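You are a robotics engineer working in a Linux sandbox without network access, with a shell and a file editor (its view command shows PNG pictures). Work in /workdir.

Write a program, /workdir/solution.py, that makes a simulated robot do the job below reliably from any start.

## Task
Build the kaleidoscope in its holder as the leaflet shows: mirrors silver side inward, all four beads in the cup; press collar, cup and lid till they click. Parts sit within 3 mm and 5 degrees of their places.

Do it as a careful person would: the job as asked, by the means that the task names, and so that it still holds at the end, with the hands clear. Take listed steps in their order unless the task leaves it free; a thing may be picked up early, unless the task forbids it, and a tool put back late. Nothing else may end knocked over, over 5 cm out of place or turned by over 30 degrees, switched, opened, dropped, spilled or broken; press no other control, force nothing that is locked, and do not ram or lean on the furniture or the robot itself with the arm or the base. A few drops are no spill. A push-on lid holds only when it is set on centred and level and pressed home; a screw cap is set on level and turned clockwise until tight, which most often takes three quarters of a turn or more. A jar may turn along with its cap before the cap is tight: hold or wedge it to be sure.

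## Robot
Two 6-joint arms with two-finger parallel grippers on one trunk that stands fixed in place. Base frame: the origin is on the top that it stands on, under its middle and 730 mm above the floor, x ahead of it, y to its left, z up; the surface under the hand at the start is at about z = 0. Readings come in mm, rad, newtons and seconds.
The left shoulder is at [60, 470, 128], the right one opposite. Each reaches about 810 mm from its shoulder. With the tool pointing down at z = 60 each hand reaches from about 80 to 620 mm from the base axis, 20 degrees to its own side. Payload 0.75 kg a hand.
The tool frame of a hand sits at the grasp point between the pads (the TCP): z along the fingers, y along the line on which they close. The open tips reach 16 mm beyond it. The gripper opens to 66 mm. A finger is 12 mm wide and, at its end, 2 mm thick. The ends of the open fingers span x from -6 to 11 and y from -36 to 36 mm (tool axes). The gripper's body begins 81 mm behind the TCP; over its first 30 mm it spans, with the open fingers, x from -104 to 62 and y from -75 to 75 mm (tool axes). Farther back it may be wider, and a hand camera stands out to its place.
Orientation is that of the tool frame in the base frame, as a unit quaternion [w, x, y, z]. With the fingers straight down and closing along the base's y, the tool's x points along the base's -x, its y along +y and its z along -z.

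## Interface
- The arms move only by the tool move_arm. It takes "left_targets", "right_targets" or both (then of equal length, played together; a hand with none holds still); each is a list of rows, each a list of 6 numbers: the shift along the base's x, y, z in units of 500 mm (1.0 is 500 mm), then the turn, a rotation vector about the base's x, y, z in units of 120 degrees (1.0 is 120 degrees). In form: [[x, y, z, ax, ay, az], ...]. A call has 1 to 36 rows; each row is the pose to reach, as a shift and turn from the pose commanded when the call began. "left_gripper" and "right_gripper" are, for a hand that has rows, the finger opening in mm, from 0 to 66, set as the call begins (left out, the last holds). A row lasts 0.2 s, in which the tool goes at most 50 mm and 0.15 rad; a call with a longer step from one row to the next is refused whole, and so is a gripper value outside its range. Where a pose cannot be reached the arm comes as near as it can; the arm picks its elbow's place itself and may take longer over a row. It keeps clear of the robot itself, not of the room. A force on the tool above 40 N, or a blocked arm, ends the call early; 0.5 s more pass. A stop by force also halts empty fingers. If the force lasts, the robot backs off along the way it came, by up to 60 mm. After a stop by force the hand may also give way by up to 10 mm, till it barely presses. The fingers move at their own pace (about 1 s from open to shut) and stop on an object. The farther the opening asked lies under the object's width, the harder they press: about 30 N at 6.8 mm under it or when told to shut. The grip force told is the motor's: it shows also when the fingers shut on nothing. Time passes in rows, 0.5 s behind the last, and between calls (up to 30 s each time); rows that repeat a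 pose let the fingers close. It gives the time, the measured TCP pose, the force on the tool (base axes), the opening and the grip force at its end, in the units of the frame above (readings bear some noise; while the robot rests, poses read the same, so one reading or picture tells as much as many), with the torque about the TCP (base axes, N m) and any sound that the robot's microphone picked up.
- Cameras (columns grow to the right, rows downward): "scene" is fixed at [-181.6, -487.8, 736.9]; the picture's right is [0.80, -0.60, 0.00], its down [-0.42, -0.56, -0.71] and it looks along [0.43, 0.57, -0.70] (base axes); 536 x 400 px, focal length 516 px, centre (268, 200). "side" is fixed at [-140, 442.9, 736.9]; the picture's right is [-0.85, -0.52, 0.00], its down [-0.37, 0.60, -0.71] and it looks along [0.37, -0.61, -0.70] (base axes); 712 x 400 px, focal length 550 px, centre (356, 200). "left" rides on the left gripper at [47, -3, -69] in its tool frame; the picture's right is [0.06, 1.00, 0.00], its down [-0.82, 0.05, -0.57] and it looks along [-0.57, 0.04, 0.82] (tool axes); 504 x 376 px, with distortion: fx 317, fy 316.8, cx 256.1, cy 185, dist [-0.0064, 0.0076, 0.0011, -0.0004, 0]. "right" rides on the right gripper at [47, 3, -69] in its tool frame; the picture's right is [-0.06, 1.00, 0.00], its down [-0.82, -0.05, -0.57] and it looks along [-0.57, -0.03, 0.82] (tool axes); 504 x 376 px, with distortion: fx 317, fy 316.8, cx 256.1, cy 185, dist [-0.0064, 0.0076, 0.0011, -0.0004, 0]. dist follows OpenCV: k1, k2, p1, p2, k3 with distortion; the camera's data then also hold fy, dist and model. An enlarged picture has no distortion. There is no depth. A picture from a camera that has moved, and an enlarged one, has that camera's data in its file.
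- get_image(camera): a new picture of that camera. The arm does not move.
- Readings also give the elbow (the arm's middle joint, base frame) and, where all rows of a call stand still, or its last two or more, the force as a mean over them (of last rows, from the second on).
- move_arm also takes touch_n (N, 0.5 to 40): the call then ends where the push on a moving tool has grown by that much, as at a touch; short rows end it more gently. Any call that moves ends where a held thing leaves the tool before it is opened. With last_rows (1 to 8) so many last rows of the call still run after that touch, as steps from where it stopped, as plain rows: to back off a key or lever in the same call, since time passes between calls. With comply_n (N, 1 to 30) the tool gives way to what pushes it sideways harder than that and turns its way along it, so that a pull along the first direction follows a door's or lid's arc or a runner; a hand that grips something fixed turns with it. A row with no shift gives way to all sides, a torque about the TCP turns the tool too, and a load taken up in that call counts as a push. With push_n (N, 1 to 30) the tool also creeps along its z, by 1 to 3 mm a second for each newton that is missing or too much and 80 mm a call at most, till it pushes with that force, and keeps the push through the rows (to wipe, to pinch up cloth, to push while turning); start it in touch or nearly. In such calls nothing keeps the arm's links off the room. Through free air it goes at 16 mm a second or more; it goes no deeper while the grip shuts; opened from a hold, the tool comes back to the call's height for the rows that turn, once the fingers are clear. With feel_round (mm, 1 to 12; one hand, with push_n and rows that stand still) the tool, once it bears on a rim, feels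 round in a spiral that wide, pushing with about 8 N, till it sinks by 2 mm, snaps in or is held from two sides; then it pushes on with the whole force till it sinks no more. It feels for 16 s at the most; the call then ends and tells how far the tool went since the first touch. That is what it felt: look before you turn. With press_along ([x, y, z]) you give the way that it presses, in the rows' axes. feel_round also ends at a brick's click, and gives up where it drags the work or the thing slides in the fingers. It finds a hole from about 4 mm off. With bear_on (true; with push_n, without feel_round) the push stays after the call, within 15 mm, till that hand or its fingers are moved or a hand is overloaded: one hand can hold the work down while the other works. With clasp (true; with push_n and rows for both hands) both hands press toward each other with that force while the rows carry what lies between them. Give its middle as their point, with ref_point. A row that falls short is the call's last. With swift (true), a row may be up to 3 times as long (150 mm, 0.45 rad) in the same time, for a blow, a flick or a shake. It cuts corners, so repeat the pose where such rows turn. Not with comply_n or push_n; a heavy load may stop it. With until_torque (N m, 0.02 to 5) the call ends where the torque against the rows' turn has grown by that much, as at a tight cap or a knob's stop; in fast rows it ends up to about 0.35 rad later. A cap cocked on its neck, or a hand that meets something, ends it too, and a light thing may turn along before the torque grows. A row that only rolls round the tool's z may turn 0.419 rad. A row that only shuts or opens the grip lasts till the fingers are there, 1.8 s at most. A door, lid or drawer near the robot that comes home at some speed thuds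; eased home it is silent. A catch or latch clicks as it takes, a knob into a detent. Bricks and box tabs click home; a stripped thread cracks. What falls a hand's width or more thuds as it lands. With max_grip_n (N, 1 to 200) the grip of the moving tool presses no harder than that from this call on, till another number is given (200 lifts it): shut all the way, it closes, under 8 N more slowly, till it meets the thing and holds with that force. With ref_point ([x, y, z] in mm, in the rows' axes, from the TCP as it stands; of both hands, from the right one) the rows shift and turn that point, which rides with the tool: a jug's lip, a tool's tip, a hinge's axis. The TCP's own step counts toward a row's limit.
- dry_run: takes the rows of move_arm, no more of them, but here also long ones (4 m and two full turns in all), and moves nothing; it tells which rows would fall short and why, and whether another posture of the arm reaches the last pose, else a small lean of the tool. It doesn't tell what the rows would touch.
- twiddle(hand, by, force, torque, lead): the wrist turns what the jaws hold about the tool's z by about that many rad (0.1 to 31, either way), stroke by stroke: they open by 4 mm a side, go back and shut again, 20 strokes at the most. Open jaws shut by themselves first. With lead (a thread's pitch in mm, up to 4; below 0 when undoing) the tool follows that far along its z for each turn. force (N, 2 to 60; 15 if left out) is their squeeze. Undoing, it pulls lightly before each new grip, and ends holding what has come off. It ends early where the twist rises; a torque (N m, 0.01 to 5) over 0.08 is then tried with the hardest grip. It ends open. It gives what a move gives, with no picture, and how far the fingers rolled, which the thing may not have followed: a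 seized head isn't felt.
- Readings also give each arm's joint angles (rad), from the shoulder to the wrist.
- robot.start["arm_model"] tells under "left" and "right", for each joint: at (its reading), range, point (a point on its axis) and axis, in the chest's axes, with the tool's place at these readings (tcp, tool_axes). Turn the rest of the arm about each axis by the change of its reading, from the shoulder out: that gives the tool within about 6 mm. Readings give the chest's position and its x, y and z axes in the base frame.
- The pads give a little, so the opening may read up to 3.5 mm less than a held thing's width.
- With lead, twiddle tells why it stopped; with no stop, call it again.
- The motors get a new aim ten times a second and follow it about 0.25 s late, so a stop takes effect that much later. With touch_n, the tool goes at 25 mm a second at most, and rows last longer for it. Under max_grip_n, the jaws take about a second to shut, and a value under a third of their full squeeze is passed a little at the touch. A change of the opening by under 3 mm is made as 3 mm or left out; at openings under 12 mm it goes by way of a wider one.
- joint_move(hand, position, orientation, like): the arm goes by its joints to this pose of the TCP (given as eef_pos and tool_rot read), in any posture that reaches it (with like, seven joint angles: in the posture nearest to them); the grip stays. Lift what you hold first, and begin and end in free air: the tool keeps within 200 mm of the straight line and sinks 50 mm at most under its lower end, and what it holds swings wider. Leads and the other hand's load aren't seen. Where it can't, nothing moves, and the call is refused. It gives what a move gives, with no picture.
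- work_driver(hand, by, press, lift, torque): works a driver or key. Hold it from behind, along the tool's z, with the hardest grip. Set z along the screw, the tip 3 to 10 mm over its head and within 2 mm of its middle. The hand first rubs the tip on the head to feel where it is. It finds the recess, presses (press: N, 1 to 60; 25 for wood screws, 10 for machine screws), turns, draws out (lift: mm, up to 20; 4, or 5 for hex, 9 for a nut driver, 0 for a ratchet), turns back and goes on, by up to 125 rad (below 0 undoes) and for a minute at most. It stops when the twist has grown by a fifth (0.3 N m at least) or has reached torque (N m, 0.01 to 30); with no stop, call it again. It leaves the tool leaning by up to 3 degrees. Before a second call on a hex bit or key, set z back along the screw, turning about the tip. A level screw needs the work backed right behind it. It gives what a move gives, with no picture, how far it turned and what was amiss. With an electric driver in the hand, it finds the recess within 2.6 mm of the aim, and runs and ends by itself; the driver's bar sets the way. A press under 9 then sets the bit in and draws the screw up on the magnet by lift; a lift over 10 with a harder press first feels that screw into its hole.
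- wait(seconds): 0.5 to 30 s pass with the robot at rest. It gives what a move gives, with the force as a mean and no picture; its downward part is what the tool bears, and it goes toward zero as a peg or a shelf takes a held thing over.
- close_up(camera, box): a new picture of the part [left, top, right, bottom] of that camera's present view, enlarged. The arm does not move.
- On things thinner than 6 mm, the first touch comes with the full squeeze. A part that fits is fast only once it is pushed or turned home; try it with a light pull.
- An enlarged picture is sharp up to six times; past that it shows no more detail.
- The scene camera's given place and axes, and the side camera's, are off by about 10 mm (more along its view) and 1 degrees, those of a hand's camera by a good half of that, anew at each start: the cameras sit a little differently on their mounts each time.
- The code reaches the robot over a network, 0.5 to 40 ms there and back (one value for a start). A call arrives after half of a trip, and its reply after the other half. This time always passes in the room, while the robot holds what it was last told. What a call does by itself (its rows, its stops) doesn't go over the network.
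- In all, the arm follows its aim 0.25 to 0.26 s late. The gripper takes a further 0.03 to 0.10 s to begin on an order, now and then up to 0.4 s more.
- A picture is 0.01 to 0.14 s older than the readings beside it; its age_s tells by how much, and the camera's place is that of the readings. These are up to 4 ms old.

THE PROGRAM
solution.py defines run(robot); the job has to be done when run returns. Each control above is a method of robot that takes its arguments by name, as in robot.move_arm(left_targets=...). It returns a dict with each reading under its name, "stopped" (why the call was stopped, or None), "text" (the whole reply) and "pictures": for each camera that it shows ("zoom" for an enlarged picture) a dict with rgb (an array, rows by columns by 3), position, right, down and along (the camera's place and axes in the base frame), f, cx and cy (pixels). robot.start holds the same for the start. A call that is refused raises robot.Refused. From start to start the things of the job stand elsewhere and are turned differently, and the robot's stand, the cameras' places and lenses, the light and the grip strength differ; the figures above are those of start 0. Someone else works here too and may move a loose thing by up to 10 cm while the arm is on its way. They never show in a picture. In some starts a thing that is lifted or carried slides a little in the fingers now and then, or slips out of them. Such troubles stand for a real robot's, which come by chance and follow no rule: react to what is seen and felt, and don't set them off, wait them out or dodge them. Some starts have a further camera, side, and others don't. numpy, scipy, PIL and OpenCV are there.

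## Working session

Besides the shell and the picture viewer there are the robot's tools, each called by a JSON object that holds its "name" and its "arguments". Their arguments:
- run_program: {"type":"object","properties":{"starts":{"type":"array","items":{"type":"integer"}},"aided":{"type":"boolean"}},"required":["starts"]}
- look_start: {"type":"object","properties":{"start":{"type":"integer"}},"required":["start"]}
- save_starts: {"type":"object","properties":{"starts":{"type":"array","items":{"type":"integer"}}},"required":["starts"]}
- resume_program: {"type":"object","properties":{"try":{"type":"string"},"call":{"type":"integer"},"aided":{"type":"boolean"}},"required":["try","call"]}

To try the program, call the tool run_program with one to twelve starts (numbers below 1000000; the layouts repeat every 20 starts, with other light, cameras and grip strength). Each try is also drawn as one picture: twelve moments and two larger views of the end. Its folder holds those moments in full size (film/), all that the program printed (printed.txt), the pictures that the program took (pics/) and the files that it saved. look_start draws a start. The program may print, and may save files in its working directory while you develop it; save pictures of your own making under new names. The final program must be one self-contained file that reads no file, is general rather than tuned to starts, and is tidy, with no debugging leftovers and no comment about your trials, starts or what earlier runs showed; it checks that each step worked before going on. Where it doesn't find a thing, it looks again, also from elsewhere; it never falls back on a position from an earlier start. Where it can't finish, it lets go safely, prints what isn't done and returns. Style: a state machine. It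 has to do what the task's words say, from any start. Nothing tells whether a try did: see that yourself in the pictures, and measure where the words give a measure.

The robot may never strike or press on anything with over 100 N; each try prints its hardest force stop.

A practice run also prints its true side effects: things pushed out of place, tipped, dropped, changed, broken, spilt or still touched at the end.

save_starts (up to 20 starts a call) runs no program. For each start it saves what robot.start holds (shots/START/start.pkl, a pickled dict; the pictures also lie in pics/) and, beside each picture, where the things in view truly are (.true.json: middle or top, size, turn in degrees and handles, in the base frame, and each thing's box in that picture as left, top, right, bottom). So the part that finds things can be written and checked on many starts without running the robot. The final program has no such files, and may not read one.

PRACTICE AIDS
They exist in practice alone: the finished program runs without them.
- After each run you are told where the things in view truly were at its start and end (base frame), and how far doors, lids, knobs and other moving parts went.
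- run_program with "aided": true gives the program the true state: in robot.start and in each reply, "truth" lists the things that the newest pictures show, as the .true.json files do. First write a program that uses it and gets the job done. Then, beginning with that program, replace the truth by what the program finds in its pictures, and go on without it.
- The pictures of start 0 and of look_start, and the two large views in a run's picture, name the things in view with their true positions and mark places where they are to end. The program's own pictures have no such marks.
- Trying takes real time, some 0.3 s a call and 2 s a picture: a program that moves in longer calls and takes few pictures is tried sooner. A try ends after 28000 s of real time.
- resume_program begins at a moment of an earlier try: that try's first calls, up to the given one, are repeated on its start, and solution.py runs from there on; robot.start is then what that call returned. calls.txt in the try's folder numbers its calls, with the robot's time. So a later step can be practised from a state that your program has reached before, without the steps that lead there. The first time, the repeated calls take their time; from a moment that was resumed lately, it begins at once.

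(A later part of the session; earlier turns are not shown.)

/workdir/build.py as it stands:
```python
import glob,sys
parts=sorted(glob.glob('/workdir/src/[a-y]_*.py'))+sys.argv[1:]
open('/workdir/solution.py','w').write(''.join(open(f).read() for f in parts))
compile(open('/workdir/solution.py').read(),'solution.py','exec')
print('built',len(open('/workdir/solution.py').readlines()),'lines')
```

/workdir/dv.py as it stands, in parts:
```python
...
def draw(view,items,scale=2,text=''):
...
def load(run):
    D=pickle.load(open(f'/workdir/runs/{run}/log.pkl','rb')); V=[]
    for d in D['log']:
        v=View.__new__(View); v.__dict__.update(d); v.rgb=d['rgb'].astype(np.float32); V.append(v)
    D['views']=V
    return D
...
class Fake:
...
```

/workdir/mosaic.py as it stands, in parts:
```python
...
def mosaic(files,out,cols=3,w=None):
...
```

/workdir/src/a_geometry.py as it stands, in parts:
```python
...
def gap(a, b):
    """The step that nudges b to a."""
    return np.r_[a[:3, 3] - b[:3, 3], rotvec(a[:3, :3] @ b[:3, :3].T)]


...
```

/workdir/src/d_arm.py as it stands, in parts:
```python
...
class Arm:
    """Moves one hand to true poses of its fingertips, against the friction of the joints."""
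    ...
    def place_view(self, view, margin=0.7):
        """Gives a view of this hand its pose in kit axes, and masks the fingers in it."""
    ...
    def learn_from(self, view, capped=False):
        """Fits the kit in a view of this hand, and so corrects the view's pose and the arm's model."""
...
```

```bash
cd /workdir; python3 build.py dev/common.py dev/z3.py; cat dev/an_parts2.py | head -120; cat mosaic.py; cat dev_list.py
```

```text
built 783 lines
from dv import *
DS=[load(r) for r in('006_start1','006_start2')]
for D,P in zip(DS,pickle.load(open('dev/poses6.pkl','rb'))):
    for v,(p,f) in zip(D['views'],P): v.pose,v.free=p,f
def cup(eye,g):
    top=ring(g['R'],g['H'],tag=5)
    return join([cylinder_outline(g['R'],g['z0'],g['H'],eye),pick(top,faces_eye(top,eye)),ring(g['r1'],30,tag=6),ring(g['r2'],g['z2'],tag=7)])
G=dict(R=25.1,H=28.7,z0=0.5,r1=22.1,r2=22.1,z2=3.4); gs=[]
for D in DS:
    c,t=truth_of(D,'bead cup')[0]; vs=[v for v in D['views'] if v.tag=='bead cup']
    P=fit_pose(lambda e:cup(e,G),vs,pose(c*(1,1,0)+12*Z),weights((2,2,.5),.3*DEG),(8,4),2.5).pose; print(P[:3,3])
    gs+=[[[v],P] for v in vs]
bundle(cup,G,list(G),gs,iters=(4,3,2,2,2),prior=weights((1,1,.1),.05*DEG),contrast=2.5)
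ims=[]
def stand(eye,g): return box_outline((-g['a'],-g['b'],0),(g['a'],g['b'],g['h']),eye,BRIGHTER,1.5)
G=dict(a=8,b=21,h=20); gs=[[[v],pose(STANDS[2])] for D in DS for v in D['views'] if v.tag=='mirror']
bundle(stand,G,list(G),gs,iters=(14,10,6,3,2),prior=weights((.5,.5,.1),.05*DEG),contrast=4)
def mirror(eye,g): return box_outline((-g['t'],-g['w'],0),(g['t'],g['w'],g['L']),eye,-BLUER,2,blank=-X)
GM=dict(t=1,w=15,L=102); gm=[[[v],pose(STANDS[2])] for D in DS for v in D['views'] if v.tag=='mirror']
def mir(eye,g):
    e=mirror(eye,g); return pick(e,e.point[:,2]>24)
bundle(mir,GM,list(GM),gm,iters=(8,6,3,2),prior=weights((1,1,.1),.5*DEG),contrast=4)
for g in gm: print(g[1][:3,3],rotvec(g[1][:3,:3])/DEG)
for k in (0,1,2,3,5,7): ims.append(draw(gs[k][0][0],[(lambda e:stand(e,G),gs[k][1]),(lambda e:mir(e,GM),gm[k][1])],1.5))
mosaic(ims,'pics/m.png',2)
import sys,cv2,numpy as np
def mosaic(files,out,cols=3,w=None):
    ims=[cv2.imread(f) if isinstance(f,str) else f for f in files]
    if w: ims=[cv2.resize(i,(w,int(i.shape[0]*w/i.shape[1])),interpolation=cv2.INTER_AREA if w<i.shape[1] else cv2.INTER_CUBIC) for i in ims]
    H=max(i.shape[0] for i in ims);W=max(i.shape[1] for i in ims)
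    rows=(len(ims)+cols-1)//cols
    o=np.zeros((rows*H,min(cols,len(ims))*W,3),np.uint8)
    for k,i in enumerate(ims):
        y,x=k//cols*H,k%cols*W
        o[y:y+i.shape[0],x:x+i.shape[1]]=i
        if isinstance(files[k],str): cv2.putText(o,files[k].split('/')[-1][:-4],(x+3,y+12),0,0.45,(0,255,0),1)
    cv2.imwrite(out,o)
if __name__=='__main__':
    a=sys.argv[1:]
    mosaic(a[3:],a[0],int(a[1]),int(a[2]) or None)
import json,glob,pickle
for s in range(20):
    T={}
    seen=set()
    out=[]
    for c in ['scene','side','left','right']:
        try: j=json.load(open(f'shots/{s}/pics/000_{c}.true.json'))
        except: print('no',c); continue
        for t in j['things']:
            k=(t['name'],tuple(t['centre']))
            if k in seen: continue
            seen.add(k); out.append((c,t))
    st=pickle.load(open(f'shots/{s}/start.pkl','rb'))
    print('==',s,st['left_eef_pos'],st['right_eef_pos'],st['arm_model']['left']['point'][0],st['arm_model']['right']['point'][0], st['chest position'])
    for c,t in sorted(out,key=lambda x:x[1]['name']):
        print('  ',c[:2] if c!='scene' else '  ',t['name'],[int(x) for x in t['centre']],t.get('size'),t.get('yaw'),t.get('tilt'),t.get('foot_top_z'))
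```

View /workdir/start0/pics/000_scene.png

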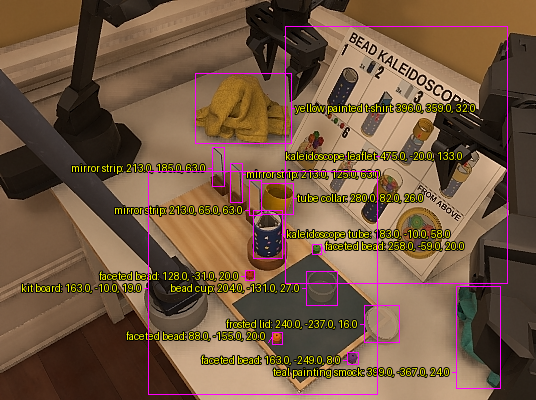

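{"name": "run_program", "arguments": {"starts": [110,111,112,113,114,115,116,117,118,119], "aided": true}}

```text
start 110: the program ran to its end; ended at 52 s after 28 calls; force stops 0; side effects: none; picture: runs/009_start110/film.png
truly, at the start (base frame, mm): mirror strip middle [213.0, 235.0, 63.0], turned -90.0 degrees; mirror strip middle [213.0, 175.0, 63.0], turned -90.0 degrees; mirror strip middle [213.0, 115.0, 63.0], turned -90.0 degrees; faceted bead middle [83.0, 29.0, 20.0], turned -16.0 degrees; faceted bead middle [254.0, 10.0, 20.0], turned 78.0 degrees; faceted bead middle [124.0, -184.0, 20.0], turned -94.0 degrees; faceted bead middle [273.0, -84.0, 8.0], turned -180.0 degrees; tube collar middle [164.0, 130.0, 30.0], turned 167.0 degrees; bead cup middle [185.0, -55.0, 27.0], turned 57.0 degrees; frosted lid middle [208.0, -188.0, 18.0], turned -41.0 degrees; kaleidoscope leaflet middle [491.0, 26.0, 133.0], turned -91.0 degrees; kaleidoscope tube middle [183.0, 40.0, 58.0], turned -90.0 degrees; kit board middle [163.0, 40.0, 19.0], turned -90.0 degrees; yellow painted t-shirt middle [396.0, 409.0, 32.0], its own corners (two of the hem, then the upper outer ends) [[317.0, 405.0, 1.0], [389.0, 413.0, 1.0], [445.0, 311.0, 1.0], [341.0, 486.0, 1.0]], the middle of its top edge [480.0, 387.0, 5.0], 20% lying open; teal painting smock middle [399.0, -317.0, 24.0], its own corners (two of the hem, then the upper outer ends) [[412.0, -221.0, 5.0], [487.0, -403.0, 3.0], [424.0, -360.0, 8.0], [344.0, -323.0, 3.0]], the middle of its top edge [465.0, -293.0, 1.0], 20% lying open
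truly, at the end (base frame, mm): mirror strip middle [213.0, 235.0, 63.0], turned -90.0 degrees; mirror strip middle [213.0, 175.0, 63.0], turned -90.0 degrees; mirror strip middle [213.0, 115.0, 63.0], turned -90.0 degrees; faceted bead middle [83.0, 29.0, 20.0], turned -16.0 degrees; faceted bead middle [254.0, 10.0, 20.0], turned 78.0 degrees; faceted bead middle [124.0, -184.0, 20.0], turned -94.0 degrees; faceted bead middle [273.0, -84.0, 8.0], turned -180.0 degrees; tube collar middle [164.0, 130.0, 30.0], turned 167.0 degrees; bead cup middle [185.0, -55.0, 27.0], turned 57.0 degrees; frosted lid middle [208.0, -188.0, 18.0], turned -41.0 degrees; yellow painted t-shirt middle [396.0, 409.0, 32.0], its own corners (two of the hem, then the upper outer ends) [[317.0, 405.0, 1.0], [389.0, 413.0, 1.0], [445.0, 311.0, 1.0], [341.0, 486.0, 1.0]], the middle of its top edge [480.0, 387.0, 5.0], 20% lying open; teal painting smock middle [399.0, -317.0, 24.0], its own corners (two of the hem, then the upper outer ends) [[412.0, -221.0, 5.0], [487.0, -403.0, 3.0], [424.0, -360.0, 8.0], [344.0, -323.0, 3.0]], the middle of its top edge [465.0, -293.0, 1.0], 20% lying open; kaleidoscope tube middle [183.0, 40.0, 58.0], turned -90.0 degrees; kit board middle [163.0, 40.0, 19.0], turned -90.0 degrees
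mount [ 1.26  0.45 -2.54] 185 1.0
[(532, 0.92, 9.8), (372, 0.77, 1.8), (301, 0.91, 0.3), (391, 0.87, 1.9), (340, 0.88, 1.2)]
mount [ 4.65  0.49 -2.14] 187 1.0
[(509, 0.89, 15.6), (432, 0.8, 5.0), (376, 0.9, 1.1), (430, 0.85, 2.6), (413, 0.88, 3.2)]

start 111: the program ran to its end; ended at 50 s after 28 calls; force stops 0; side effects: none; picture: runs/009_start111/film.png
truly, at the start (base frame, mm): mirror strip middle [213.0, 235.0, 63.0], turned -90.0 degrees; mirror strip middle [213.0, 175.0, 63.0], turned -90.0 degrees; mirror strip middle [213.0, 115.0, 63.0], turned -90.0 degrees; faceted bead middle [157.0, 120.0, 20.0], turned -14.0 degrees; faceted bead middle [257.0, -40.0, 20.0], turned -96.0 degrees; faceted bead middle [71.0, -162.0, 20.0], turned -140.0 degrees; faceted bead middle [153.0, -59.0, 20.0], turned 86.0 degrees; tube collar middle [106.0, 196.0, 30.0], turned -119.0 degrees; bead cup middle [275.0, 99.0, 23.0], turned -105.0 degrees; frosted lid middle [269.0, -156.0, 16.0], turned -172.0 degrees; yellow painted t-shirt middle [396.0, 409.0, 32.0], its own corners (two of the hem, then the upper outer ends) [[317.0, 405.0, 1.0], [389.0, 413.0, 1.0], [445.0, 311.0, 1.0], [341.0, 486.0, 1.0]], the middle of its top edge [480.0, 387.0, 5.0], 20% lying open; teal painting smock middle [399.0, -317.0, 24.0], its own corners (two of the hem, then the upper outer ends) [[412.0, -221.0, 5.0], [487.0, -403.0, 3.0], [423.0, -360.0, 8.0], [344.0, -323.0, 3.0]], the middle of its top edge [465.0, -293.0, 1.0], 20% lying open; kaleidoscope leaflet middle [495.0, 41.0, 133.0], turned -93.0 degrees; kaleidoscope tube middle [183.0, 40.0, 58.0], turned -90.0 degrees; kit board middle [163.0, 40.0, 19.0], turned -90.0 degrees
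truly, at the end (base frame, mm): mirror strip middle [213.0, 235.0, 63.0], turned -90.0 degrees; mirror strip middle [213.0, 175.0, 63.0], turned -90.0 degrees; mirror strip middle [213.0, 115.0, 63.0], turned -90.0 degrees; faceted bead middle [157.0, 120.0, 20.0], turned -14.0 degrees; faceted bead middle [257.0, -40.0, 20.0], turned -96.0 degrees; faceted bead middle [71.0, -162.0, 20.0], turned -140.0 degrees; faceted bead middle [153.0, -59.0, 20.0], turned 86.0 degrees; tube collar middle [106.0, 196.0, 30.0], turned -119.0 degrees; bead cup middle [275.0, 99.0, 23.0], turned -105.0 degrees; frosted lid middle [269.0, -156.0, 16.0], turned -172.0 degrees; yellow painted t-shirt middle [396.0, 409.0, 32.0], its own corners (two of the hem, then the upper outer ends) [[317.0, 405.0, 1.0], [389.0, 413.0, 1.0], [445.0, 311.0, 1.0], [341.0, 486.0, 1.0]], the middle of its top edge [480.0, 387.0, 5.0], 20% lying open; teal painting smock middle [399.0, -317.0, 24.0], its own corners (two of the hem, then the upper outer ends) [[412.0, -221.0, 5.0], [487.0, -403.0, 3.0], [423.0, -360.0, 8.0], [344.0, -323.0, 3.0]], the middle of its top edge [465.0, -293.0, 1.0], 20% lying open; kaleidoscope tube middle [183.0, 40.0, 58.0], turned -90.0 degrees; kit board middle [163.0, 40.0, 19.0], turned -90.0 degrees; kaleidoscope leaflet middle [495.0, 41.0, 133.0], turned -93.0 degrees
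mount [-4.38 -2.07 -5.36] 184 1.0
[(515, 0.77, 8.2), (410, 0.76, 2.9), (333, 0.92, 1.1), (393, 0.82, 2.7), (314, 0.85, 1.3)]
mount [-11.61  -6.89   9.68] 152 1.0
[(471, 0.87, 12.8), (488, 0.86, 3.2), (351, 0.9, 1.3), (547, 0.9, 2.1), (391, 0.89, 1.2)]

start 112: the program ran to its end; ended at 51 s after 28 calls; force stops 0; side effects: none; picture: runs/009_start112/film.png
truly, at the start (base frame, mm): mirror strip middle [213.0, 235.0, 63.0], turned -90.0 degrees; mirror strip middle [213.0, 175.0, 63.0], turned -90.0 degrees; mirror strip middle [213.0, 115.0, 63.0], turned -90.0 degrees; faceted bead middle [119.0, -20.0, 20.0], turned 37.0 degrees; faceted bead middle [173.0, -172.0, 20.0], turned 86.0 degrees; faceted bead middle [259.0, -56.0, 20.0], turned 26.0 degrees; faceted bead middle [26.0, -171.0, 8.0], turned -20.0 degrees; tube collar middle [111.0, 237.0, 30.0], turned -34.0 degrees; bead cup middle [183.0, -68.0, 27.0], turned 6.0 degrees; frosted lid middle [262.0, -119.0, 18.0], turned -80.0 degrees; kaleidoscope leaflet middle [466.0, 48.0, 133.0], turned -75.0 degrees; kaleidoscope tube middle [183.0, 40.0, 58.0], turned -90.0 degrees; teal painting smock middle [399.0, -317.0, 24.0], its own corners (two of the hem, then the upper outer ends) [[412.0, -221.0, 5.0], [487.0, -403.0, 3.0], [424.0, -360.0, 8.0], [344.0, -323.0, 3.0]], the middle of its top edge [465.0, -293.0, 1.0], 20% lying open; kit board middle [163.0, 40.0, 19.0], turned -90.0 degrees; yellow painted t-shirt middle [396.0, 409.0, 32.0], its own corners (two of the hem, then the upper outer ends) [[317.0, 405.0, 1.0], [389.0, 413.0, 1.0], [445.0, 311.0, 1.0], [341.0, 486.0, 1.0]], the middle of its top edge [480.0, 387.0, 5.0], 20% lying open
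truly, at the end (base frame, mm): mirror strip middle [213.0, 235.0, 63.0], turned -90.0 degrees; mirror strip middle [213.0, 175.0, 63.0], turned -90.0 degrees; mirror strip middle [213.0, 115.0, 63.0], turned -90.0 degrees; faceted bead middle [119.0, -20.0, 20.0], turned 37.0 degrees; faceted bead middle [173.0, -172.0, 20.0], turned 86.0 degrees; faceted bead middle [259.0, -56.0, 20.0], turned 26.0 degrees; faceted bead middle [26.0, -171.0, 8.0], turned -20.0 degrees; tube collar middle [111.0, 237.0, 30.0], turned -34.0 degrees; bead cup middle [183.0, -68.0, 27.0], turned 6.0 degrees; frosted lid middle [262.0, -119.0, 18.0], turned -80.0 degrees; yellow painted t-shirt middle [396.0, 409.0, 32.0], its own corners (two of the hem, then the upper outer ends) [[317.0, 405.0, 1.0], [389.0, 413.0, 1.0], [445.0, 311.0, 1.0], [341.0, 486.0, 1.0]], the middle of its top edge [480.0, 387.0, 5.0], 20% lying open; teal painting smock middle [399.0, -317.0, 24.0], its own corners (two of the hem, then the upper outer ends) [[412.0, -221.0, 5.0], [487.0, -403.0, 3.0], [424.0, -360.0, 8.0], [344.0, -323.0, 3.0]], the middle of its top edge [465.0, -293.0, 1.0], 20% lying open; kaleidoscope tube middle [183.0, 40.0, 58.0], turned -90.0 degrees; kaleidoscope leaflet middle [466.0, 48.0, 133.0], turned -75.0 degrees; kit board middle [163.0, 40.0, 19.0], turned -90.0 degrees
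mount [ 0.92 -6.56 -0.44] 180 1.0
[(489, 0.87, 11.9), (380, 0.78, 3.1), (249, 0.92, 0.9), (337, 0.87, 2.5), (336, 0.87, 1.3)]
mount [ 3.31  3.81 -6.66] 190 1.0
[(498, 0.87, 14.4), (407, 0.8, 3.6), (250, 0.89, 1.3), (367, 0.92, 2.7), (428, 0.9, 1.0)]

start 113: the program ran to its end; ended at 52 s after 28 calls; force stops 0; side effects: none; picture: runs/009_start113/film.png
truly, at the start (base frame, mm): mirror strip middle [213.0, 235.0, 63.0], turned -90.0 degrees; mirror strip middle [213.0, 175.0, 63.0], turned -90.0 degrees; mirror strip middle [213.0, 115.0, 63.0], turned -90.0 degrees; faceted bead middle [17.0, 116.0, 8.0], turned -11.0 degrees; faceted bead middle [290.0, -117.0, 7.0], turned -31.0 degrees; faceted bead middle [132.0, 172.0, 20.0], turned -46.0 degrees; faceted bead middle [65.0, -174.0, 20.0], turned -138.0 degrees; tube collar middle [84.0, 238.0, 30.0], turned -119.0 degrees; bead cup middle [208.0, -55.0, 27.0], turned 90.0 degrees; frosted lid middle [208.0, -143.0, 18.0], turned 90.0 degrees; kaleidoscope tube middle [183.0, 40.0, 58.0], turned -90.0 degrees; kaleidoscope leaflet middle [513.0, 37.0, 133.0], turned -92.0 degrees; kit board middle [163.0, 40.0, 19.0], turned -90.0 degrees; teal painting smock middle [399.0, -317.0, 24.0], its own corners (two of the hem, then the upper outer ends) [[412.0, -221.0, 5.0], [487.0, -403.0, 3.0], [424.0, -360.0, 8.0], [344.0, -323.0, 3.0]], the middle of its top edge [465.0, -293.0, 1.0], 20% lying open; yellow painted t-shirt middle [396.0, 409.0, 32.0], its own corners (two of the hem, then the upper outer ends) [[317.0, 405.0, 1.0], [389.0, 413.0, 1.0], [445.0, 311.0, 1.0], [341.0, 486.0, 1.0]], the middle of its top edge [480.0, 387.0, 5.0], 20% lying open
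truly, at the end (base frame, mm): mirror strip middle [213.0, 235.0, 63.0], turned -90.0 degrees; mirror strip middle [213.0, 175.0, 63.0], turned -90.0 degrees; mirror strip middle [213.0, 115.0, 63.0], turned -90.0 degrees; faceted bead middle [17.0, 116.0, 8.0], turned -11.0 degrees; faceted bead middle [290.0, -117.0, 7.0], turned -31.0 degrees; faceted bead middle [132.0, 172.0, 20.0], turned -46.0 degrees; faceted bead middle [65.0, -174.0, 20.0], turned -138.0 degrees; tube collar middle [84.0, 238.0, 30.0], turned -119.0 degrees; bead cup middle [208.0, -55.0, 27.0], turned 90.0 degrees; frosted lid middle [208.0, -143.0, 18.0], turned 90.0 degrees; yellow painted t-shirt middle [396.0, 409.0, 32.0], its own corners (two of the hem, then the upper outer ends) [[317.0, 405.0, 1.0], [389.0, 413.0, 1.0], [445.0, 311.0, 1.0], [341.0, 486.0, 1.0]], the middle of its top edge [480.0, 387.0, 5.0], 20% lying open; teal painting smock middle [399.0, -317.0, 24.0], its own corners (two of the hem, then the upper outer ends) [[412.0, -221.0, 5.0], [487.0, -403.0, 3.0], [424.0, -360.0, 8.0], [344.0, -323.0, 3.0]], the middle of its top edge [465.0, -293.0, 1.0], 20% lying open; kaleidoscope tube middle [183.0, 40.0, 58.0], turned -90.0 degrees; kit board middle [163.0, 40.0, 19.0], turned -90.0 degrees
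mount [ 3.38  2.08 -2.39] 186 1.0
[(566, 0.89, 29.3), (459, 0.87, 11.0), (280, 0.92, 1.0), (361, 0.81, 2.0), (327, 0.88, 1.1)]
mount [-7.54  2.69  7.  ] 166 1.0
[(463, 0.87, 17.7), (455, 0.85, 1.8), (376, 0.97, 1.3), (513, 0.89, 1.6), (424, 0.93, 0.7)]

start 114: the program ran to its end; ended at 51 s after 28 calls; force stops 0; side effects: none; picture: runs/009_start114/film.png
truly, at the start (base frame, mm): mirror strip middle [213.0, 235.0, 63.0], turned -90.0 degrees; mirror strip middle [213.0, 175.0, 63.0], turned -90.0 degrees; mirror strip middle [213.0, 115.0, 63.0], turned -90.0 degrees; faceted bead middle [97.0, 110.0, 20.0], turned -102.0 degrees; faceted bead middle [81.0, -82.0, 20.0], turned 113.0 degrees; faceted bead middle [103.0, -159.0, 20.0], turned -163.0 degrees; faceted bead middle [281.0, -41.0, 7.0], turned 142.0 degrees; tube collar middle [273.0, 251.0, 26.0], turned -18.0 degrees; bead cup middle [208.0, -55.0, 27.0], turned 90.0 degrees; frosted lid middle [219.0, -132.0, 18.0], turned -103.0 degrees; kaleidoscope leaflet middle [452.0, 64.0, 133.0], turned -98.0 degrees; kaleidoscope tube middle [183.0, 40.0, 58.0], turned -90.0 degrees; teal painting smock middle [399.0, -317.0, 24.0], its own corners (two of the hem, then the upper outer ends) [[412.0, -221.0, 5.0], [487.0, -403.0, 3.0], [423.0, -360.0, 8.0], [344.0, -323.0, 3.0]], the middle of its top edge [465.0, -293.0, 1.0], 20% lying open; kit board middle [163.0, 40.0, 19.0], turned -90.0 degrees; yellow painted t-shirt middle [396.0, 409.0, 32.0], its own corners (two of the hem, then the upper outer ends) [[317.0, 405.0, 1.0], [389.0, 413.0, 1.0], [445.0, 311.0, 1.0], [341.0, 486.0, 1.0]], the middle of its top edge [480.0, 387.0, 5.0], 20% lying open
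truly, at the end (base frame, mm): mirror strip middle [213.0, 235.0, 63.0], turned -90.0 degrees; mirror strip middle [213.0, 175.0, 63.0], turned -90.0 degrees; mirror strip middle [213.0, 115.0, 63.0], turned -90.0 degrees; faceted bead middle [97.0, 110.0, 20.0], turned -102.0 degrees; faceted bead middle [81.0, -82.0, 20.0], turned 113.0 degrees; faceted bead middle [103.0, -159.0, 20.0], turned -163.0 degrees; faceted bead middle [281.0, -41.0, 7.0], turned 142.0 degrees; tube collar middle [273.0, 251.0, 26.0], turned -18.0 degrees; bead cup middle [208.0, -55.0, 27.0], turned 90.0 degrees; frosted lid middle [219.0, -132.0, 18.0], turned -103.0 degrees; yellow painted t-shirt middle [396.0, 409.0, 32.0], its own corners (two of the hem, then the upper outer ends) [[317.0, 405.0, 1.0], [389.0, 413.0, 1.0], [445.0, 311.0, 1.0], [341.0, 486.0, 1.0]], the middle of its top edge [480.0, 387.0, 5.0], 20% lying open; teal painting smock middle [399.0, -317.0, 24.0], its own corners (two of the hem, then the upper outer ends) [[412.0, -221.0, 5.0], [487.0, -403.0, 3.0], [423.0, -360.0, 8.0], [344.0, -323.0, 3.0]], the middle of its top edge [465.0, -293.0, 1.0], 20% lying open; kaleidoscope leaflet middle [452.0, 64.0, 133.0], turned -98.0 degrees; kaleidoscope tube middle [183.0, 40.0, 58.0], turned -90.0 degrees; kit board middle [163.0, 40.0, 19.0], turned -90.0 degrees
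mount [ 3.88 -0.42 -0.88] 185 1.0
[(502, 0.88, 18.7), (342, 0.75, 3.9), (165, 0.64, 8.6), (333, 0.86, 3.4), (401, 0.9, 8.4)]
mount [ 4.08  3.96 -2.02] 186 1.0
[(506, 0.88, 16.6), (433, 0.84, 3.1), (374, 0.99, 1.2), (504, 0.93, 2.9), (442, 0.96, 1.6)]

start 115: the program ran to its end; ended at 50 s after 28 calls; force stops 0; side effects: none; picture: runs/009_start115/film.png
truly, at the start (base frame, mm): mirror strip middle [213.0, 235.0, 63.0], turned -90.0 degrees; mirror strip middle [213.0, 175.0, 63.0], turned -90.0 degrees; mirror strip middle [213.0, 115.0, 63.0], turned -90.0 degrees; faceted bead middle [107.0, 25.0, 20.0], turned 15.0 degrees; faceted bead middle [102.0, 156.0, 20.0], turned -99.0 degrees; faceted bead middle [176.0, 176.0, 20.0], turned 8.0 degrees; faceted bead middle [98.0, -124.0, 20.0], turned -17.0 degrees; tube collar middle [87.0, 251.0, 30.0], turned 173.0 degrees; bead cup middle [181.0, -182.0, 27.0], turned -100.0 degrees; frosted lid middle [270.0, -154.0, 16.0], turned 52.0 degrees; kaleidoscope tube middle [183.0, 40.0, 58.0], turned -90.0 degrees; kaleidoscope leaflet middle [493.0, 40.0, 133.0], turned -91.0 degrees; teal painting smock middle [399.0, -317.0, 24.0], its own corners (two of the hem, then the upper outer ends) [[412.0, -221.0, 5.0], [487.0, -403.0, 3.0], [423.0, -360.0, 8.0], [344.0, -323.0, 3.0]], the middle of its top edge [465.0, -293.0, 1.0], 20% lying open; yellow painted t-shirt middle [396.0, 409.0, 32.0], its own corners (two of the hem, then the upper outer ends) [[317.0, 405.0, 1.0], [389.0, 413.0, 1.0], [445.0, 311.0, 1.0], [341.0, 486.0, 1.0]], the middle of its top edge [480.0, 387.0, 5.0], 20% lying open; kit board middle [163.0, 40.0, 19.0], turned -90.0 degrees
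truly, at the end (base frame, mm): mirror strip middle [213.0, 235.0, 63.0], turned -90.0 degrees; mirror strip middle [213.0, 175.0, 63.0], turned -90.0 degrees; mirror strip middle [213.0, 115.0, 63.0], turned -90.0 degrees; faceted bead middle [107.0, 25.0, 20.0], turned 15.0 degrees; faceted bead middle [102.0, 156.0, 20.0], turned -99.0 degrees; faceted bead middle [176.0, 176.0, 20.0], turned 8.0 degrees; faceted bead middle [98.0, -124.0, 20.0], turned -17.0 degrees; tube collar middle [87.0, 251.0, 30.0], turned 173.0 degrees; bead cup middle [181.0, -182.0, 27.0], turned -100.0 degrees; frosted lid middle [270.0, -154.0, 16.0], turned 52.0 degrees; yellow painted t-shirt middle [396.0, 409.0, 32.0], its own corners (two of the hem, then the upper outer ends) [[317.0, 405.0, 1.0], [389.0, 413.0, 1.0], [445.0, 311.0, 1.0], [341.0, 486.0, 1.0]], the middle of its top edge [480.0, 387.0, 5.0], 20% lying open; teal painting smock middle [399.0, -317.0, 24.0], its own corners (two of the hem, then the upper outer ends) [[412.0, -221.0, 5.0], [487.0, -403.0, 3.0], [423.0, -360.0, 8.0], [344.0, -323.0, 3.0]], the middle of its top edge [465.0, -293.0, 1.0], 20% lying open; kaleidoscope tube middle [183.0, 40.0, 58.0], turned -90.0 degrees; kaleidoscope leaflet middle [493.0, 40.0, 133.0], turned -91.0 degrees; kit board middle [163.0, 40.0, 19.0], turned -90.0 degrees
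mount [-0.43  1.42  0.06] 180 1.0
[(508, 0.9, 27.4), (409, 0.79, 4.3), (189, 0.62, 7.1), (399, 0.85, 2.9), (337, 0.89, 5.2)]
mount [ 9.09  4.76 -9.32] 190 1.0
[(504, 0.86, 13.4), (389, 0.79, 3.3), (283, 0.92, 1.7), (418, 0.94, 5.4), (464, 0.92, 1.3)]

start 116: the program ran to its end; ended at 51 s after 28 calls; force stops 0; side effects: none; picture: runs/009_start116/film.png
truly, at the start (base frame, mm): mirror strip middle [213.0, 235.0, 63.0], turned -90.0 degrees; mirror strip middle [213.0, 175.0, 63.0], turned -90.0 degrees; mirror strip middle [213.0, 115.0, 63.0], turned -90.0 degrees; faceted bead middle [133.0, 90.0, 20.0], turned 48.0 degrees; faceted bead middle [256.0, 52.0, 20.0], turned 152.0 degrees; faceted bead middle [162.0, -169.0, 20.0], turned -144.0 degrees; faceted bead middle [104.0, -135.0, 20.0], turned -152.0 degrees; tube collar middle [142.0, 188.0, 30.0], turned 72.0 degrees; bead cup middle [274.0, -8.0, 24.0], turned 2.0 degrees; frosted lid middle [269.0, -114.0, 16.0], turned -122.0 degrees; kaleidoscope tube middle [183.0, 40.0, 58.0], turned -90.0 degrees; yellow painted t-shirt middle [396.0, 409.0, 32.0], its own corners (two of the hem, then the upper outer ends) [[317.0, 405.0, 1.0], [389.0, 413.0, 1.0], [445.0, 311.0, 1.0], [341.0, 486.0, 1.0]], the middle of its top edge [480.0, 387.0, 5.0], 20% lying open; kit board middle [163.0, 40.0, 19.0], turned -90.0 degrees; kaleidoscope leaflet middle [521.0, 23.0, 133.0], turned -87.0 degrees; teal painting smock middle [399.0, -317.0, 24.0], its own corners (two of the hem, then the upper outer ends) [[412.0, -221.0, 5.0], [487.0, -403.0, 3.0], [423.0, -360.0, 8.0], [344.0, -323.0, 3.0]], the middle of its top edge [465.0, -293.0, 1.0], 20% lying open
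truly, at the end (base frame, mm): mirror strip middle [213.0, 235.0, 63.0], turned -90.0 degrees; mirror strip middle [213.0, 175.0, 63.0], turned -90.0 degrees; mirror strip middle [213.0, 115.0, 63.0], turned -90.0 degrees; faceted bead middle [133.0, 90.0, 20.0], turned 48.0 degrees; faceted bead middle [256.0, 52.0, 20.0], turned 152.0 degrees; faceted bead middle [162.0, -169.0, 20.0], turned -144.0 degrees; faceted bead middle [104.0, -135.0, 20.0], turned -152.0 degrees; tube collar middle [142.0, 188.0, 30.0], turned 72.0 degrees; bead cup middle [274.0, -8.0, 24.0], turned 2.0 degrees; frosted lid middle [269.0, -114.0, 16.0], turned -122.0 degrees; yellow painted t-shirt middle [396.0, 409.0, 32.0], its own corners (two of the hem, then the upper outer ends) [[317.0, 405.0, 1.0], [389.0, 413.0, 1.0], [445.0, 311.0, 1.0], [341.0, 486.0, 1.0]], the middle of its top edge [480.0, 387.0, 5.0], 20% lying open; teal painting smock middle [399.0, -317.0, 24.0], its own corners (two of the hem, then the upper outer ends) [[412.0, -221.0, 5.0], [487.0, -403.0, 3.0], [423.0, -360.0, 8.0], [344.0, -323.0, 3.0]], the middle of its top edge [465.0, -293.0, 1.0], 20% lying open; kaleidoscope tube middle [183.0, 40.0, 58.0], turned -90.0 degrees; kit board middle [163.0, 40.0, 19.0], turned -90.0 degrees
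mount [ 0.84 -1.12  9.79] 162 1.0
[(475, 0.85, 10.1), (377, 0.81, 2.1), (248, 0.91, 0.6), (382, 0.84, 0.8), (377, 0.9, 2.0)]
mount [ 3.87  8.86 -5.13] 185 1.0
[(498, 0.84, 17.2), (431, 0.83, 2.6), (315, 0.91, 0.9), (476, 0.89, 1.8), (413, 0.9, 1.5)]

start 117: the program ran to its end; ended at 52 s after 28 calls; force stops 0; side effects: none; picture: runs/009_start117/film.png
truly, at the start (base frame, mm): mirror strip middle [213.0, 235.0, 63.0], turned -90.0 degrees; mirror strip middle [213.0, 175.0, 63.0], turned -90.0 degrees; mirror strip middle [213.0, 115.0, 63.0], turned -90.0 degrees; faceted bead middle [103.0, 130.0, 20.0], turned -175.0 degrees; faceted bead middle [279.0, -146.0, 7.0], turned -91.0 degrees; faceted bead middle [161.0, 147.0, 20.0], turned -143.0 degrees; faceted bead middle [70.0, -178.0, 20.0], turned -45.0 degrees; tube collar middle [80.0, 222.0, 30.0], turned -116.0 degrees; bead cup middle [274.0, 127.0, 24.0], turned 23.0 degrees; frosted lid middle [167.0, -157.0, 18.0], turned -30.0 degrees; kaleidoscope tube middle [183.0, 40.0, 58.0], turned -90.0 degrees; kaleidoscope leaflet middle [493.0, 27.0, 133.0], turned -88.0 degrees; kit board middle [163.0, 40.0, 19.0], turned -90.0 degrees; yellow painted t-shirt middle [396.0, 409.0, 32.0], its own corners (two of the hem, then the upper outer ends) [[317.0, 405.0, 1.0], [389.0, 413.0, 1.0], [445.0, 311.0, 1.0], [341.0, 486.0, 1.0]], the middle of its top edge [480.0, 387.0, 5.0], 20% lying open; teal painting smock middle [399.0, -317.0, 24.0], its own corners (two of the hem, then the upper outer ends) [[412.0, -221.0, 5.0], [487.0, -403.0, 3.0], [423.0, -360.0, 8.0], [344.0, -323.0, 3.0]], the middle of its top edge [465.0, -293.0, 1.0], 20% lying open
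truly, at the end (base frame, mm): mirror strip middle [213.0, 235.0, 63.0], turned -90.0 degrees; mirror strip middle [213.0, 175.0, 63.0], turned -90.0 degrees; mirror strip middle [213.0, 115.0, 63.0], turned -90.0 degrees; faceted bead middle [103.0, 130.0, 20.0], turned -175.0 degrees; faceted bead middle [279.0, -146.0, 7.0], turned -91.0 degrees; faceted bead middle [161.0, 147.0, 20.0], turned -143.0 degrees; faceted bead middle [70.0, -178.0, 20.0], turned -45.0 degrees; tube collar middle [80.0, 222.0, 30.0], turned -116.0 degrees; bead cup middle [274.0, 127.0, 24.0], turned 23.0 degrees; frosted lid middle [167.0, -157.0, 18.0], turned -30.0 degrees; yellow painted t-shirt middle [396.0, 409.0, 32.0], its own corners (two of the hem, then the upper outer ends) [[317.0, 405.0, 1.0], [389.0, 413.0, 1.0], [445.0, 311.0, 1.0], [341.0, 486.0, 1.0]], the middle of its top edge [480.0, 387.0, 5.0], 20% lying open; teal painting smock middle [399.0, -317.0, 24.0], its own corners (two of the hem, then the upper outer ends) [[412.0, -221.0, 5.0], [487.0, -403.0, 3.0], [423.0, -360.0, 8.0], [344.0, -323.0, 3.0]], the middle of its top edge [465.0, -293.0, 1.0], 20% lying open; kaleidoscope tube middle [183.0, 40.0, 58.0], turned -90.0 degrees; kit board middle [163.0, 40.0, 19.0], turned -90.0 degrees
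mount [-0.45 -7.65 -5.07] 181 1.0
[(508, 0.87, 31.5), (393, 0.81, 4.6), (218, 0.88, 2.1), (353, 0.8, 3.6), (294, 0.86, 3.2)]
mount [-1.54  0.64 -7.74] 188 1.0
[(476, 0.88, 19.6), (437, 0.87, 3.5), (366, 0.93, 1.4), (490, 0.92, 2.0), (381, 0.92, 2.1)]

start 118: the program ran to its end; ended at 51 s after 28 calls; force stops 0; side effects: none; picture: runs/009_start118/film.png
truly, at the start (base frame, mm): mirror strip middle [213.0, 235.0, 63.0], turned -90.0 degrees; mirror strip middle [213.0, 175.0, 63.0], turned -90.0 degrees; mirror strip middle [213.0, 115.0, 63.0], turned -90.0 degrees; faceted bead middle [81.0, 115.0, 20.0], turned -11.0 degrees; faceted bead middle [169.0, 115.0, 20.0], turned -67.0 degrees; faceted bead middle [88.0, 155.0, 20.0], turned 92.0 degrees; faceted bead middle [92.0, -87.0, 20.0], turned -23.0 degrees; tube collar middle [150.0, 214.0, 30.0], turned -140.0 degrees; bead cup middle [188.0, -42.0, 27.0], turned -85.0 degrees; frosted lid middle [242.0, -135.0, 18.0], turned 16.0 degrees; kaleidoscope tube middle [183.0, 40.0, 58.0], turned -90.0 degrees; kaleidoscope leaflet middle [439.0, 15.0, 133.0], turned -92.0 degrees; teal painting smock middle [399.0, -317.0, 24.0], its own corners (two of the hem, then the upper outer ends) [[412.0, -221.0, 5.0], [487.0, -403.0, 3.0], [423.0, -360.0, 8.0], [344.0, -323.0, 3.0]], the middle of its top edge [465.0, -293.0, 1.0], 20% lying open; yellow painted t-shirt middle [396.0, 409.0, 32.0], its own corners (two of the hem, then the upper outer ends) [[317.0, 405.0, 1.0], [389.0, 413.0, 1.0], [445.0, 311.0, 1.0], [341.0, 486.0, 1.0]], the middle of its top edge [480.0, 387.0, 5.0], 20% lying open; kit board middle [163.0, 40.0, 19.0], turned -90.0 degrees
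truly, at the end (base frame, mm): mirror strip middle [213.0, 235.0, 63.0], turned -90.0 degrees; mirror strip middle [213.0, 175.0, 63.0], turned -90.0 degrees; mirror strip middle [213.0, 115.0, 63.0], turned -90.0 degrees; faceted bead middle [81.0, 115.0, 20.0], turned -11.0 degrees; faceted bead middle [169.0, 115.0, 20.0], turned -67.0 degrees; faceted bead middle [88.0, 155.0, 20.0], turned 92.0 degrees; faceted bead middle [92.0, -87.0, 20.0], turned -23.0 degrees; tube collar middle [150.0, 214.0, 30.0], turned -140.0 degrees; bead cup middle [188.0, -42.0, 27.0], turned -85.0 degrees; frosted lid middle [242.0, -135.0, 18.0], turned 16.0 degrees; yellow painted t-shirt middle [396.0, 409.0, 32.0], its own corners (two of the hem, then the upper outer ends) [[317.0, 405.0, 1.0], [389.0, 413.0, 1.0], [445.0, 311.0, 1.0], [341.0, 486.0, 1.0]], the middle of its top edge [480.0, 387.0, 5.0], 20% lying open; teal painting smock middle [399.0, -317.0, 24.0], its own corners (two of the hem, then the upper outer ends) [[412.0, -221.0, 5.0], [487.0, -403.0, 3.0], [423.0, -360.0, 8.0], [344.0, -323.0, 3.0]], the middle of its top edge [465.0, -293.0, 1.0], 20% lying open; kaleidoscope tube middle [183.0, 40.0, 58.0], turned -90.0 degrees; kit board middle [163.0, 40.0, 19.0], turned -90.0 degrees; kaleidoscope leaflet middle [439.0, 15.0, 133.0], turned -92.0 degrees
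mount [  5.42   2.04 -10.08] 190 1.0
[(523, 0.91, 8.7), (365, 0.78, 3.1), (235, 0.95, 1.6), (362, 0.85, 3.8), (373, 0.91, 1.4)]
mount [-7.23  0.57  4.39] 170 1.0
[(500, 0.88, 9.0), (461, 0.82, 3.4), (316, 0.93, 1.3), (484, 0.91, 1.2), (360, 0.91, 2.1)]

start 119: the program ran to its end; ended at 50 s after 28 calls; force stops 0; side effects: none; picture: runs/009_start119/film.png
truly, at the start (base frame, mm): mirror strip middle [213.0, 235.0, 63.0], turned -90.0 degrees; mirror strip middle [213.0, 175.0, 63.0], turned -90.0 degrees; mirror strip middle [213.0, 115.0, 63.0], turned -90.0 degrees; faceted bead middle [53.0, 130.0, 8.0], turned 131.0 degrees; faceted bead middle [79.0, -78.0, 20.0], turned -175.0 degrees; faceted bead middle [166.0, 118.0, 20.0], turned -79.0 degrees; faceted bead middle [251.0, 51.0, 20.0], turned -149.0 degrees; tube collar middle [117.0, 236.0, 30.0], turned -149.0 degrees; bead cup middle [273.0, 115.0, 24.0], turned -165.0 degrees; frosted lid middle [232.0, -184.0, 18.0], turned -98.0 degrees; yellow painted t-shirt middle [396.0, 409.0, 32.0], its own corners (two of the hem, then the upper outer ends) [[317.0, 405.0, 1.0], [389.0, 413.0, 1.0], [445.0, 311.0, 1.0], [341.0, 486.0, 1.0]], the middle of its top edge [480.0, 387.0, 5.0], 20% lying open; teal painting smock middle [399.0, -317.0, 24.0], its own corners (two of the hem, then the upper outer ends) [[412.0, -221.0, 5.0], [487.0, -403.0, 3.0], [423.0, -360.0, 8.0], [344.0, -323.0, 3.0]], the middle of its top edge [465.0, -293.0, 1.0], 20% lying open; kaleidoscope tube middle [183.0, 40.0, 58.0], turned -90.0 degrees; kaleidoscope leaflet middle [478.0, 40.0, 133.0], turned -91.0 degrees; kit board middle [163.0, 40.0, 19.0], turned -90.0 degrees
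truly, at the end (base frame, mm): mirror strip middle [213.0, 235.0, 63.0], turned -90.0 degrees; mirror strip middle [213.0, 175.0, 63.0], turned -90.0 degrees; mirror strip middle [213.0, 115.0, 63.0], turned -90.0 degrees; faceted bead middle [53.0, 130.0, 8.0], turned 131.0 degrees; faceted bead middle [79.0, -78.0, 20.0], turned -175.0 degrees; faceted bead middle [166.0, 118.0, 20.0], turned -79.0 degrees; faceted bead middle [251.0, 51.0, 20.0], turned -149.0 degrees; tube collar middle [117.0, 236.0, 30.0], turned -149.0 degrees; bead cup middle [273.0, 115.0, 24.0], turned -165.0 degrees; frosted lid middle [232.0, -184.0, 18.0], turned -98.0 degrees; yellow painted t-shirt middle [396.0, 409.0, 32.0], its own corners (two of the hem, then the upper outer ends) [[317.0, 405.0, 1.0], [389.0, 413.0, 1.0], [445.0, 311.0, 1.0], [341.0, 486.0, 1.0]], the middle of its top edge [480.0, 387.0, 5.0], 20% lying open; teal painting smock middle [399.0, -317.0, 24.0], its own corners (two of the hem, then the upper outer ends) [[412.0, -221.0, 5.0], [487.0, -403.0, 3.0], [423.0, -360.0, 8.0], [344.0, -323.0, 3.0]], the middle of its top edge [465.0, -293.0, 1.0], 20% lying open; kaleidoscope tube middle [183.0, 40.0, 58.0], turned -90.0 degrees; kit board middle [163.0, 40.0, 19.0], turned -90.0 degrees; kaleidoscope leaflet middle [478.0, 40.0, 133.0], turned -91.0 degrees
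mount [ 6.58 -0.84 -3.42] 190 1.0
[(508, 0.87, 23.2), (354, 0.75, 7.0), (230, 0.89, 1.0), (290, 0.84, 3.8), (352, 0.87, 2.2)]
mount [2.7  3.76 2.24] 180 1.0
[(513, 0.88, 14.5), (425, 0.76, 3.8), (361, 0.88, 0.9), (462, 0.88, 0.8), (444, 0.89, 1.2)]
```

```bash
cd /workdir; python3 - <<'E'
from dv import *
D=load('009_start114')
ims=[draw(v,[(kit_edges,np.eye(4))],1,str(k)) for k,v in enumerate(D['views'])]
mosaic(ims,'pics/m.png',4)
E
```

```text
(no output)
```

View /workdir/pics/m.png

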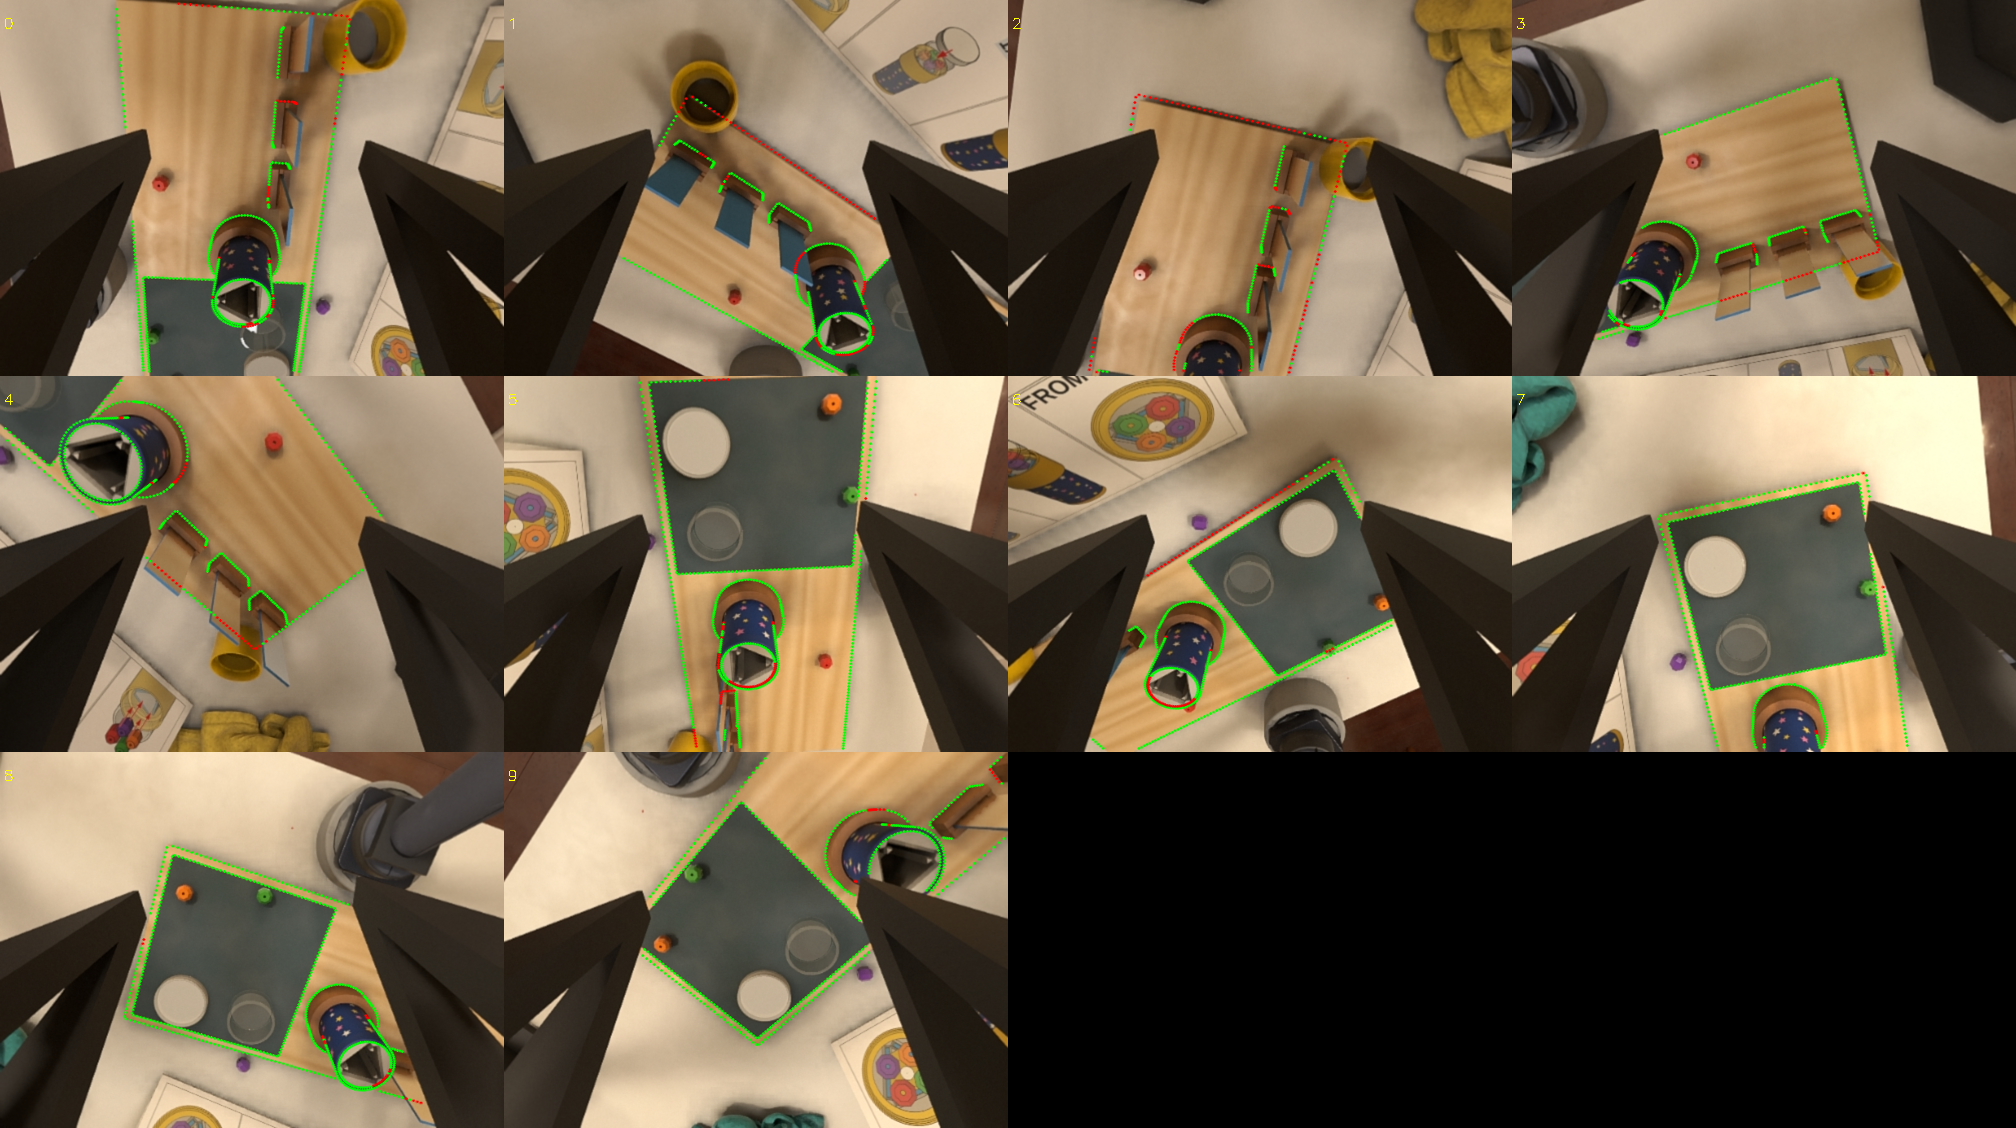

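```bash
cd /workdir; python3 - <<'E'
from dv import *
ims=[]
for run in('009_start114','009_start115'):
    D=load(run); h='left'
    a=Arm(Fake(D['start']),h); d=D['arms'][h]; a.mount=d['mount']; a.true.stand=d['stand']
    vs=[v for v in D['views'] if v.hand==h]
    v=vs[2]; v.pose=d['seen'][2][1]@a.mount
    ims.append(draw(v,[(kit_edges,np.eye(4))],2,'own'))
    for k in(0,1,3,4,2):
        v=vs[k]; a.place_view(v); b=v.pose; f=a.learn_from(v); print(k,f.found,round(f.share,2),gap(v.pose,b)[:3])
    ims.append(draw(v,[(kit_edges,np.eye(4))],2,'last'))
mosaic(ims,'pics/m.png',2)
E
```

```text
0 502 0.88 [17.71  3.3   5.08]
1 342 0.75 [ 1.47 -3.62 -0.24]
3 335 0.87 [ 2.24  1.37 -0.01]
4 401 0.9 [ 0.13 -0.48  0.04]
2 163 0.64 [-0.16 -4.67 -5.37]
0 508 0.9 [26.81  1.4   5.56]
1 409 0.79 [-0.17  4.16  1.01]
3 400 0.85 [ 0.71 -0.73 -2.21]
4 339 0.89 [0.52 0.06 0.42]
2 189 0.62 [ 0.9  -1.34 -0.62]
```

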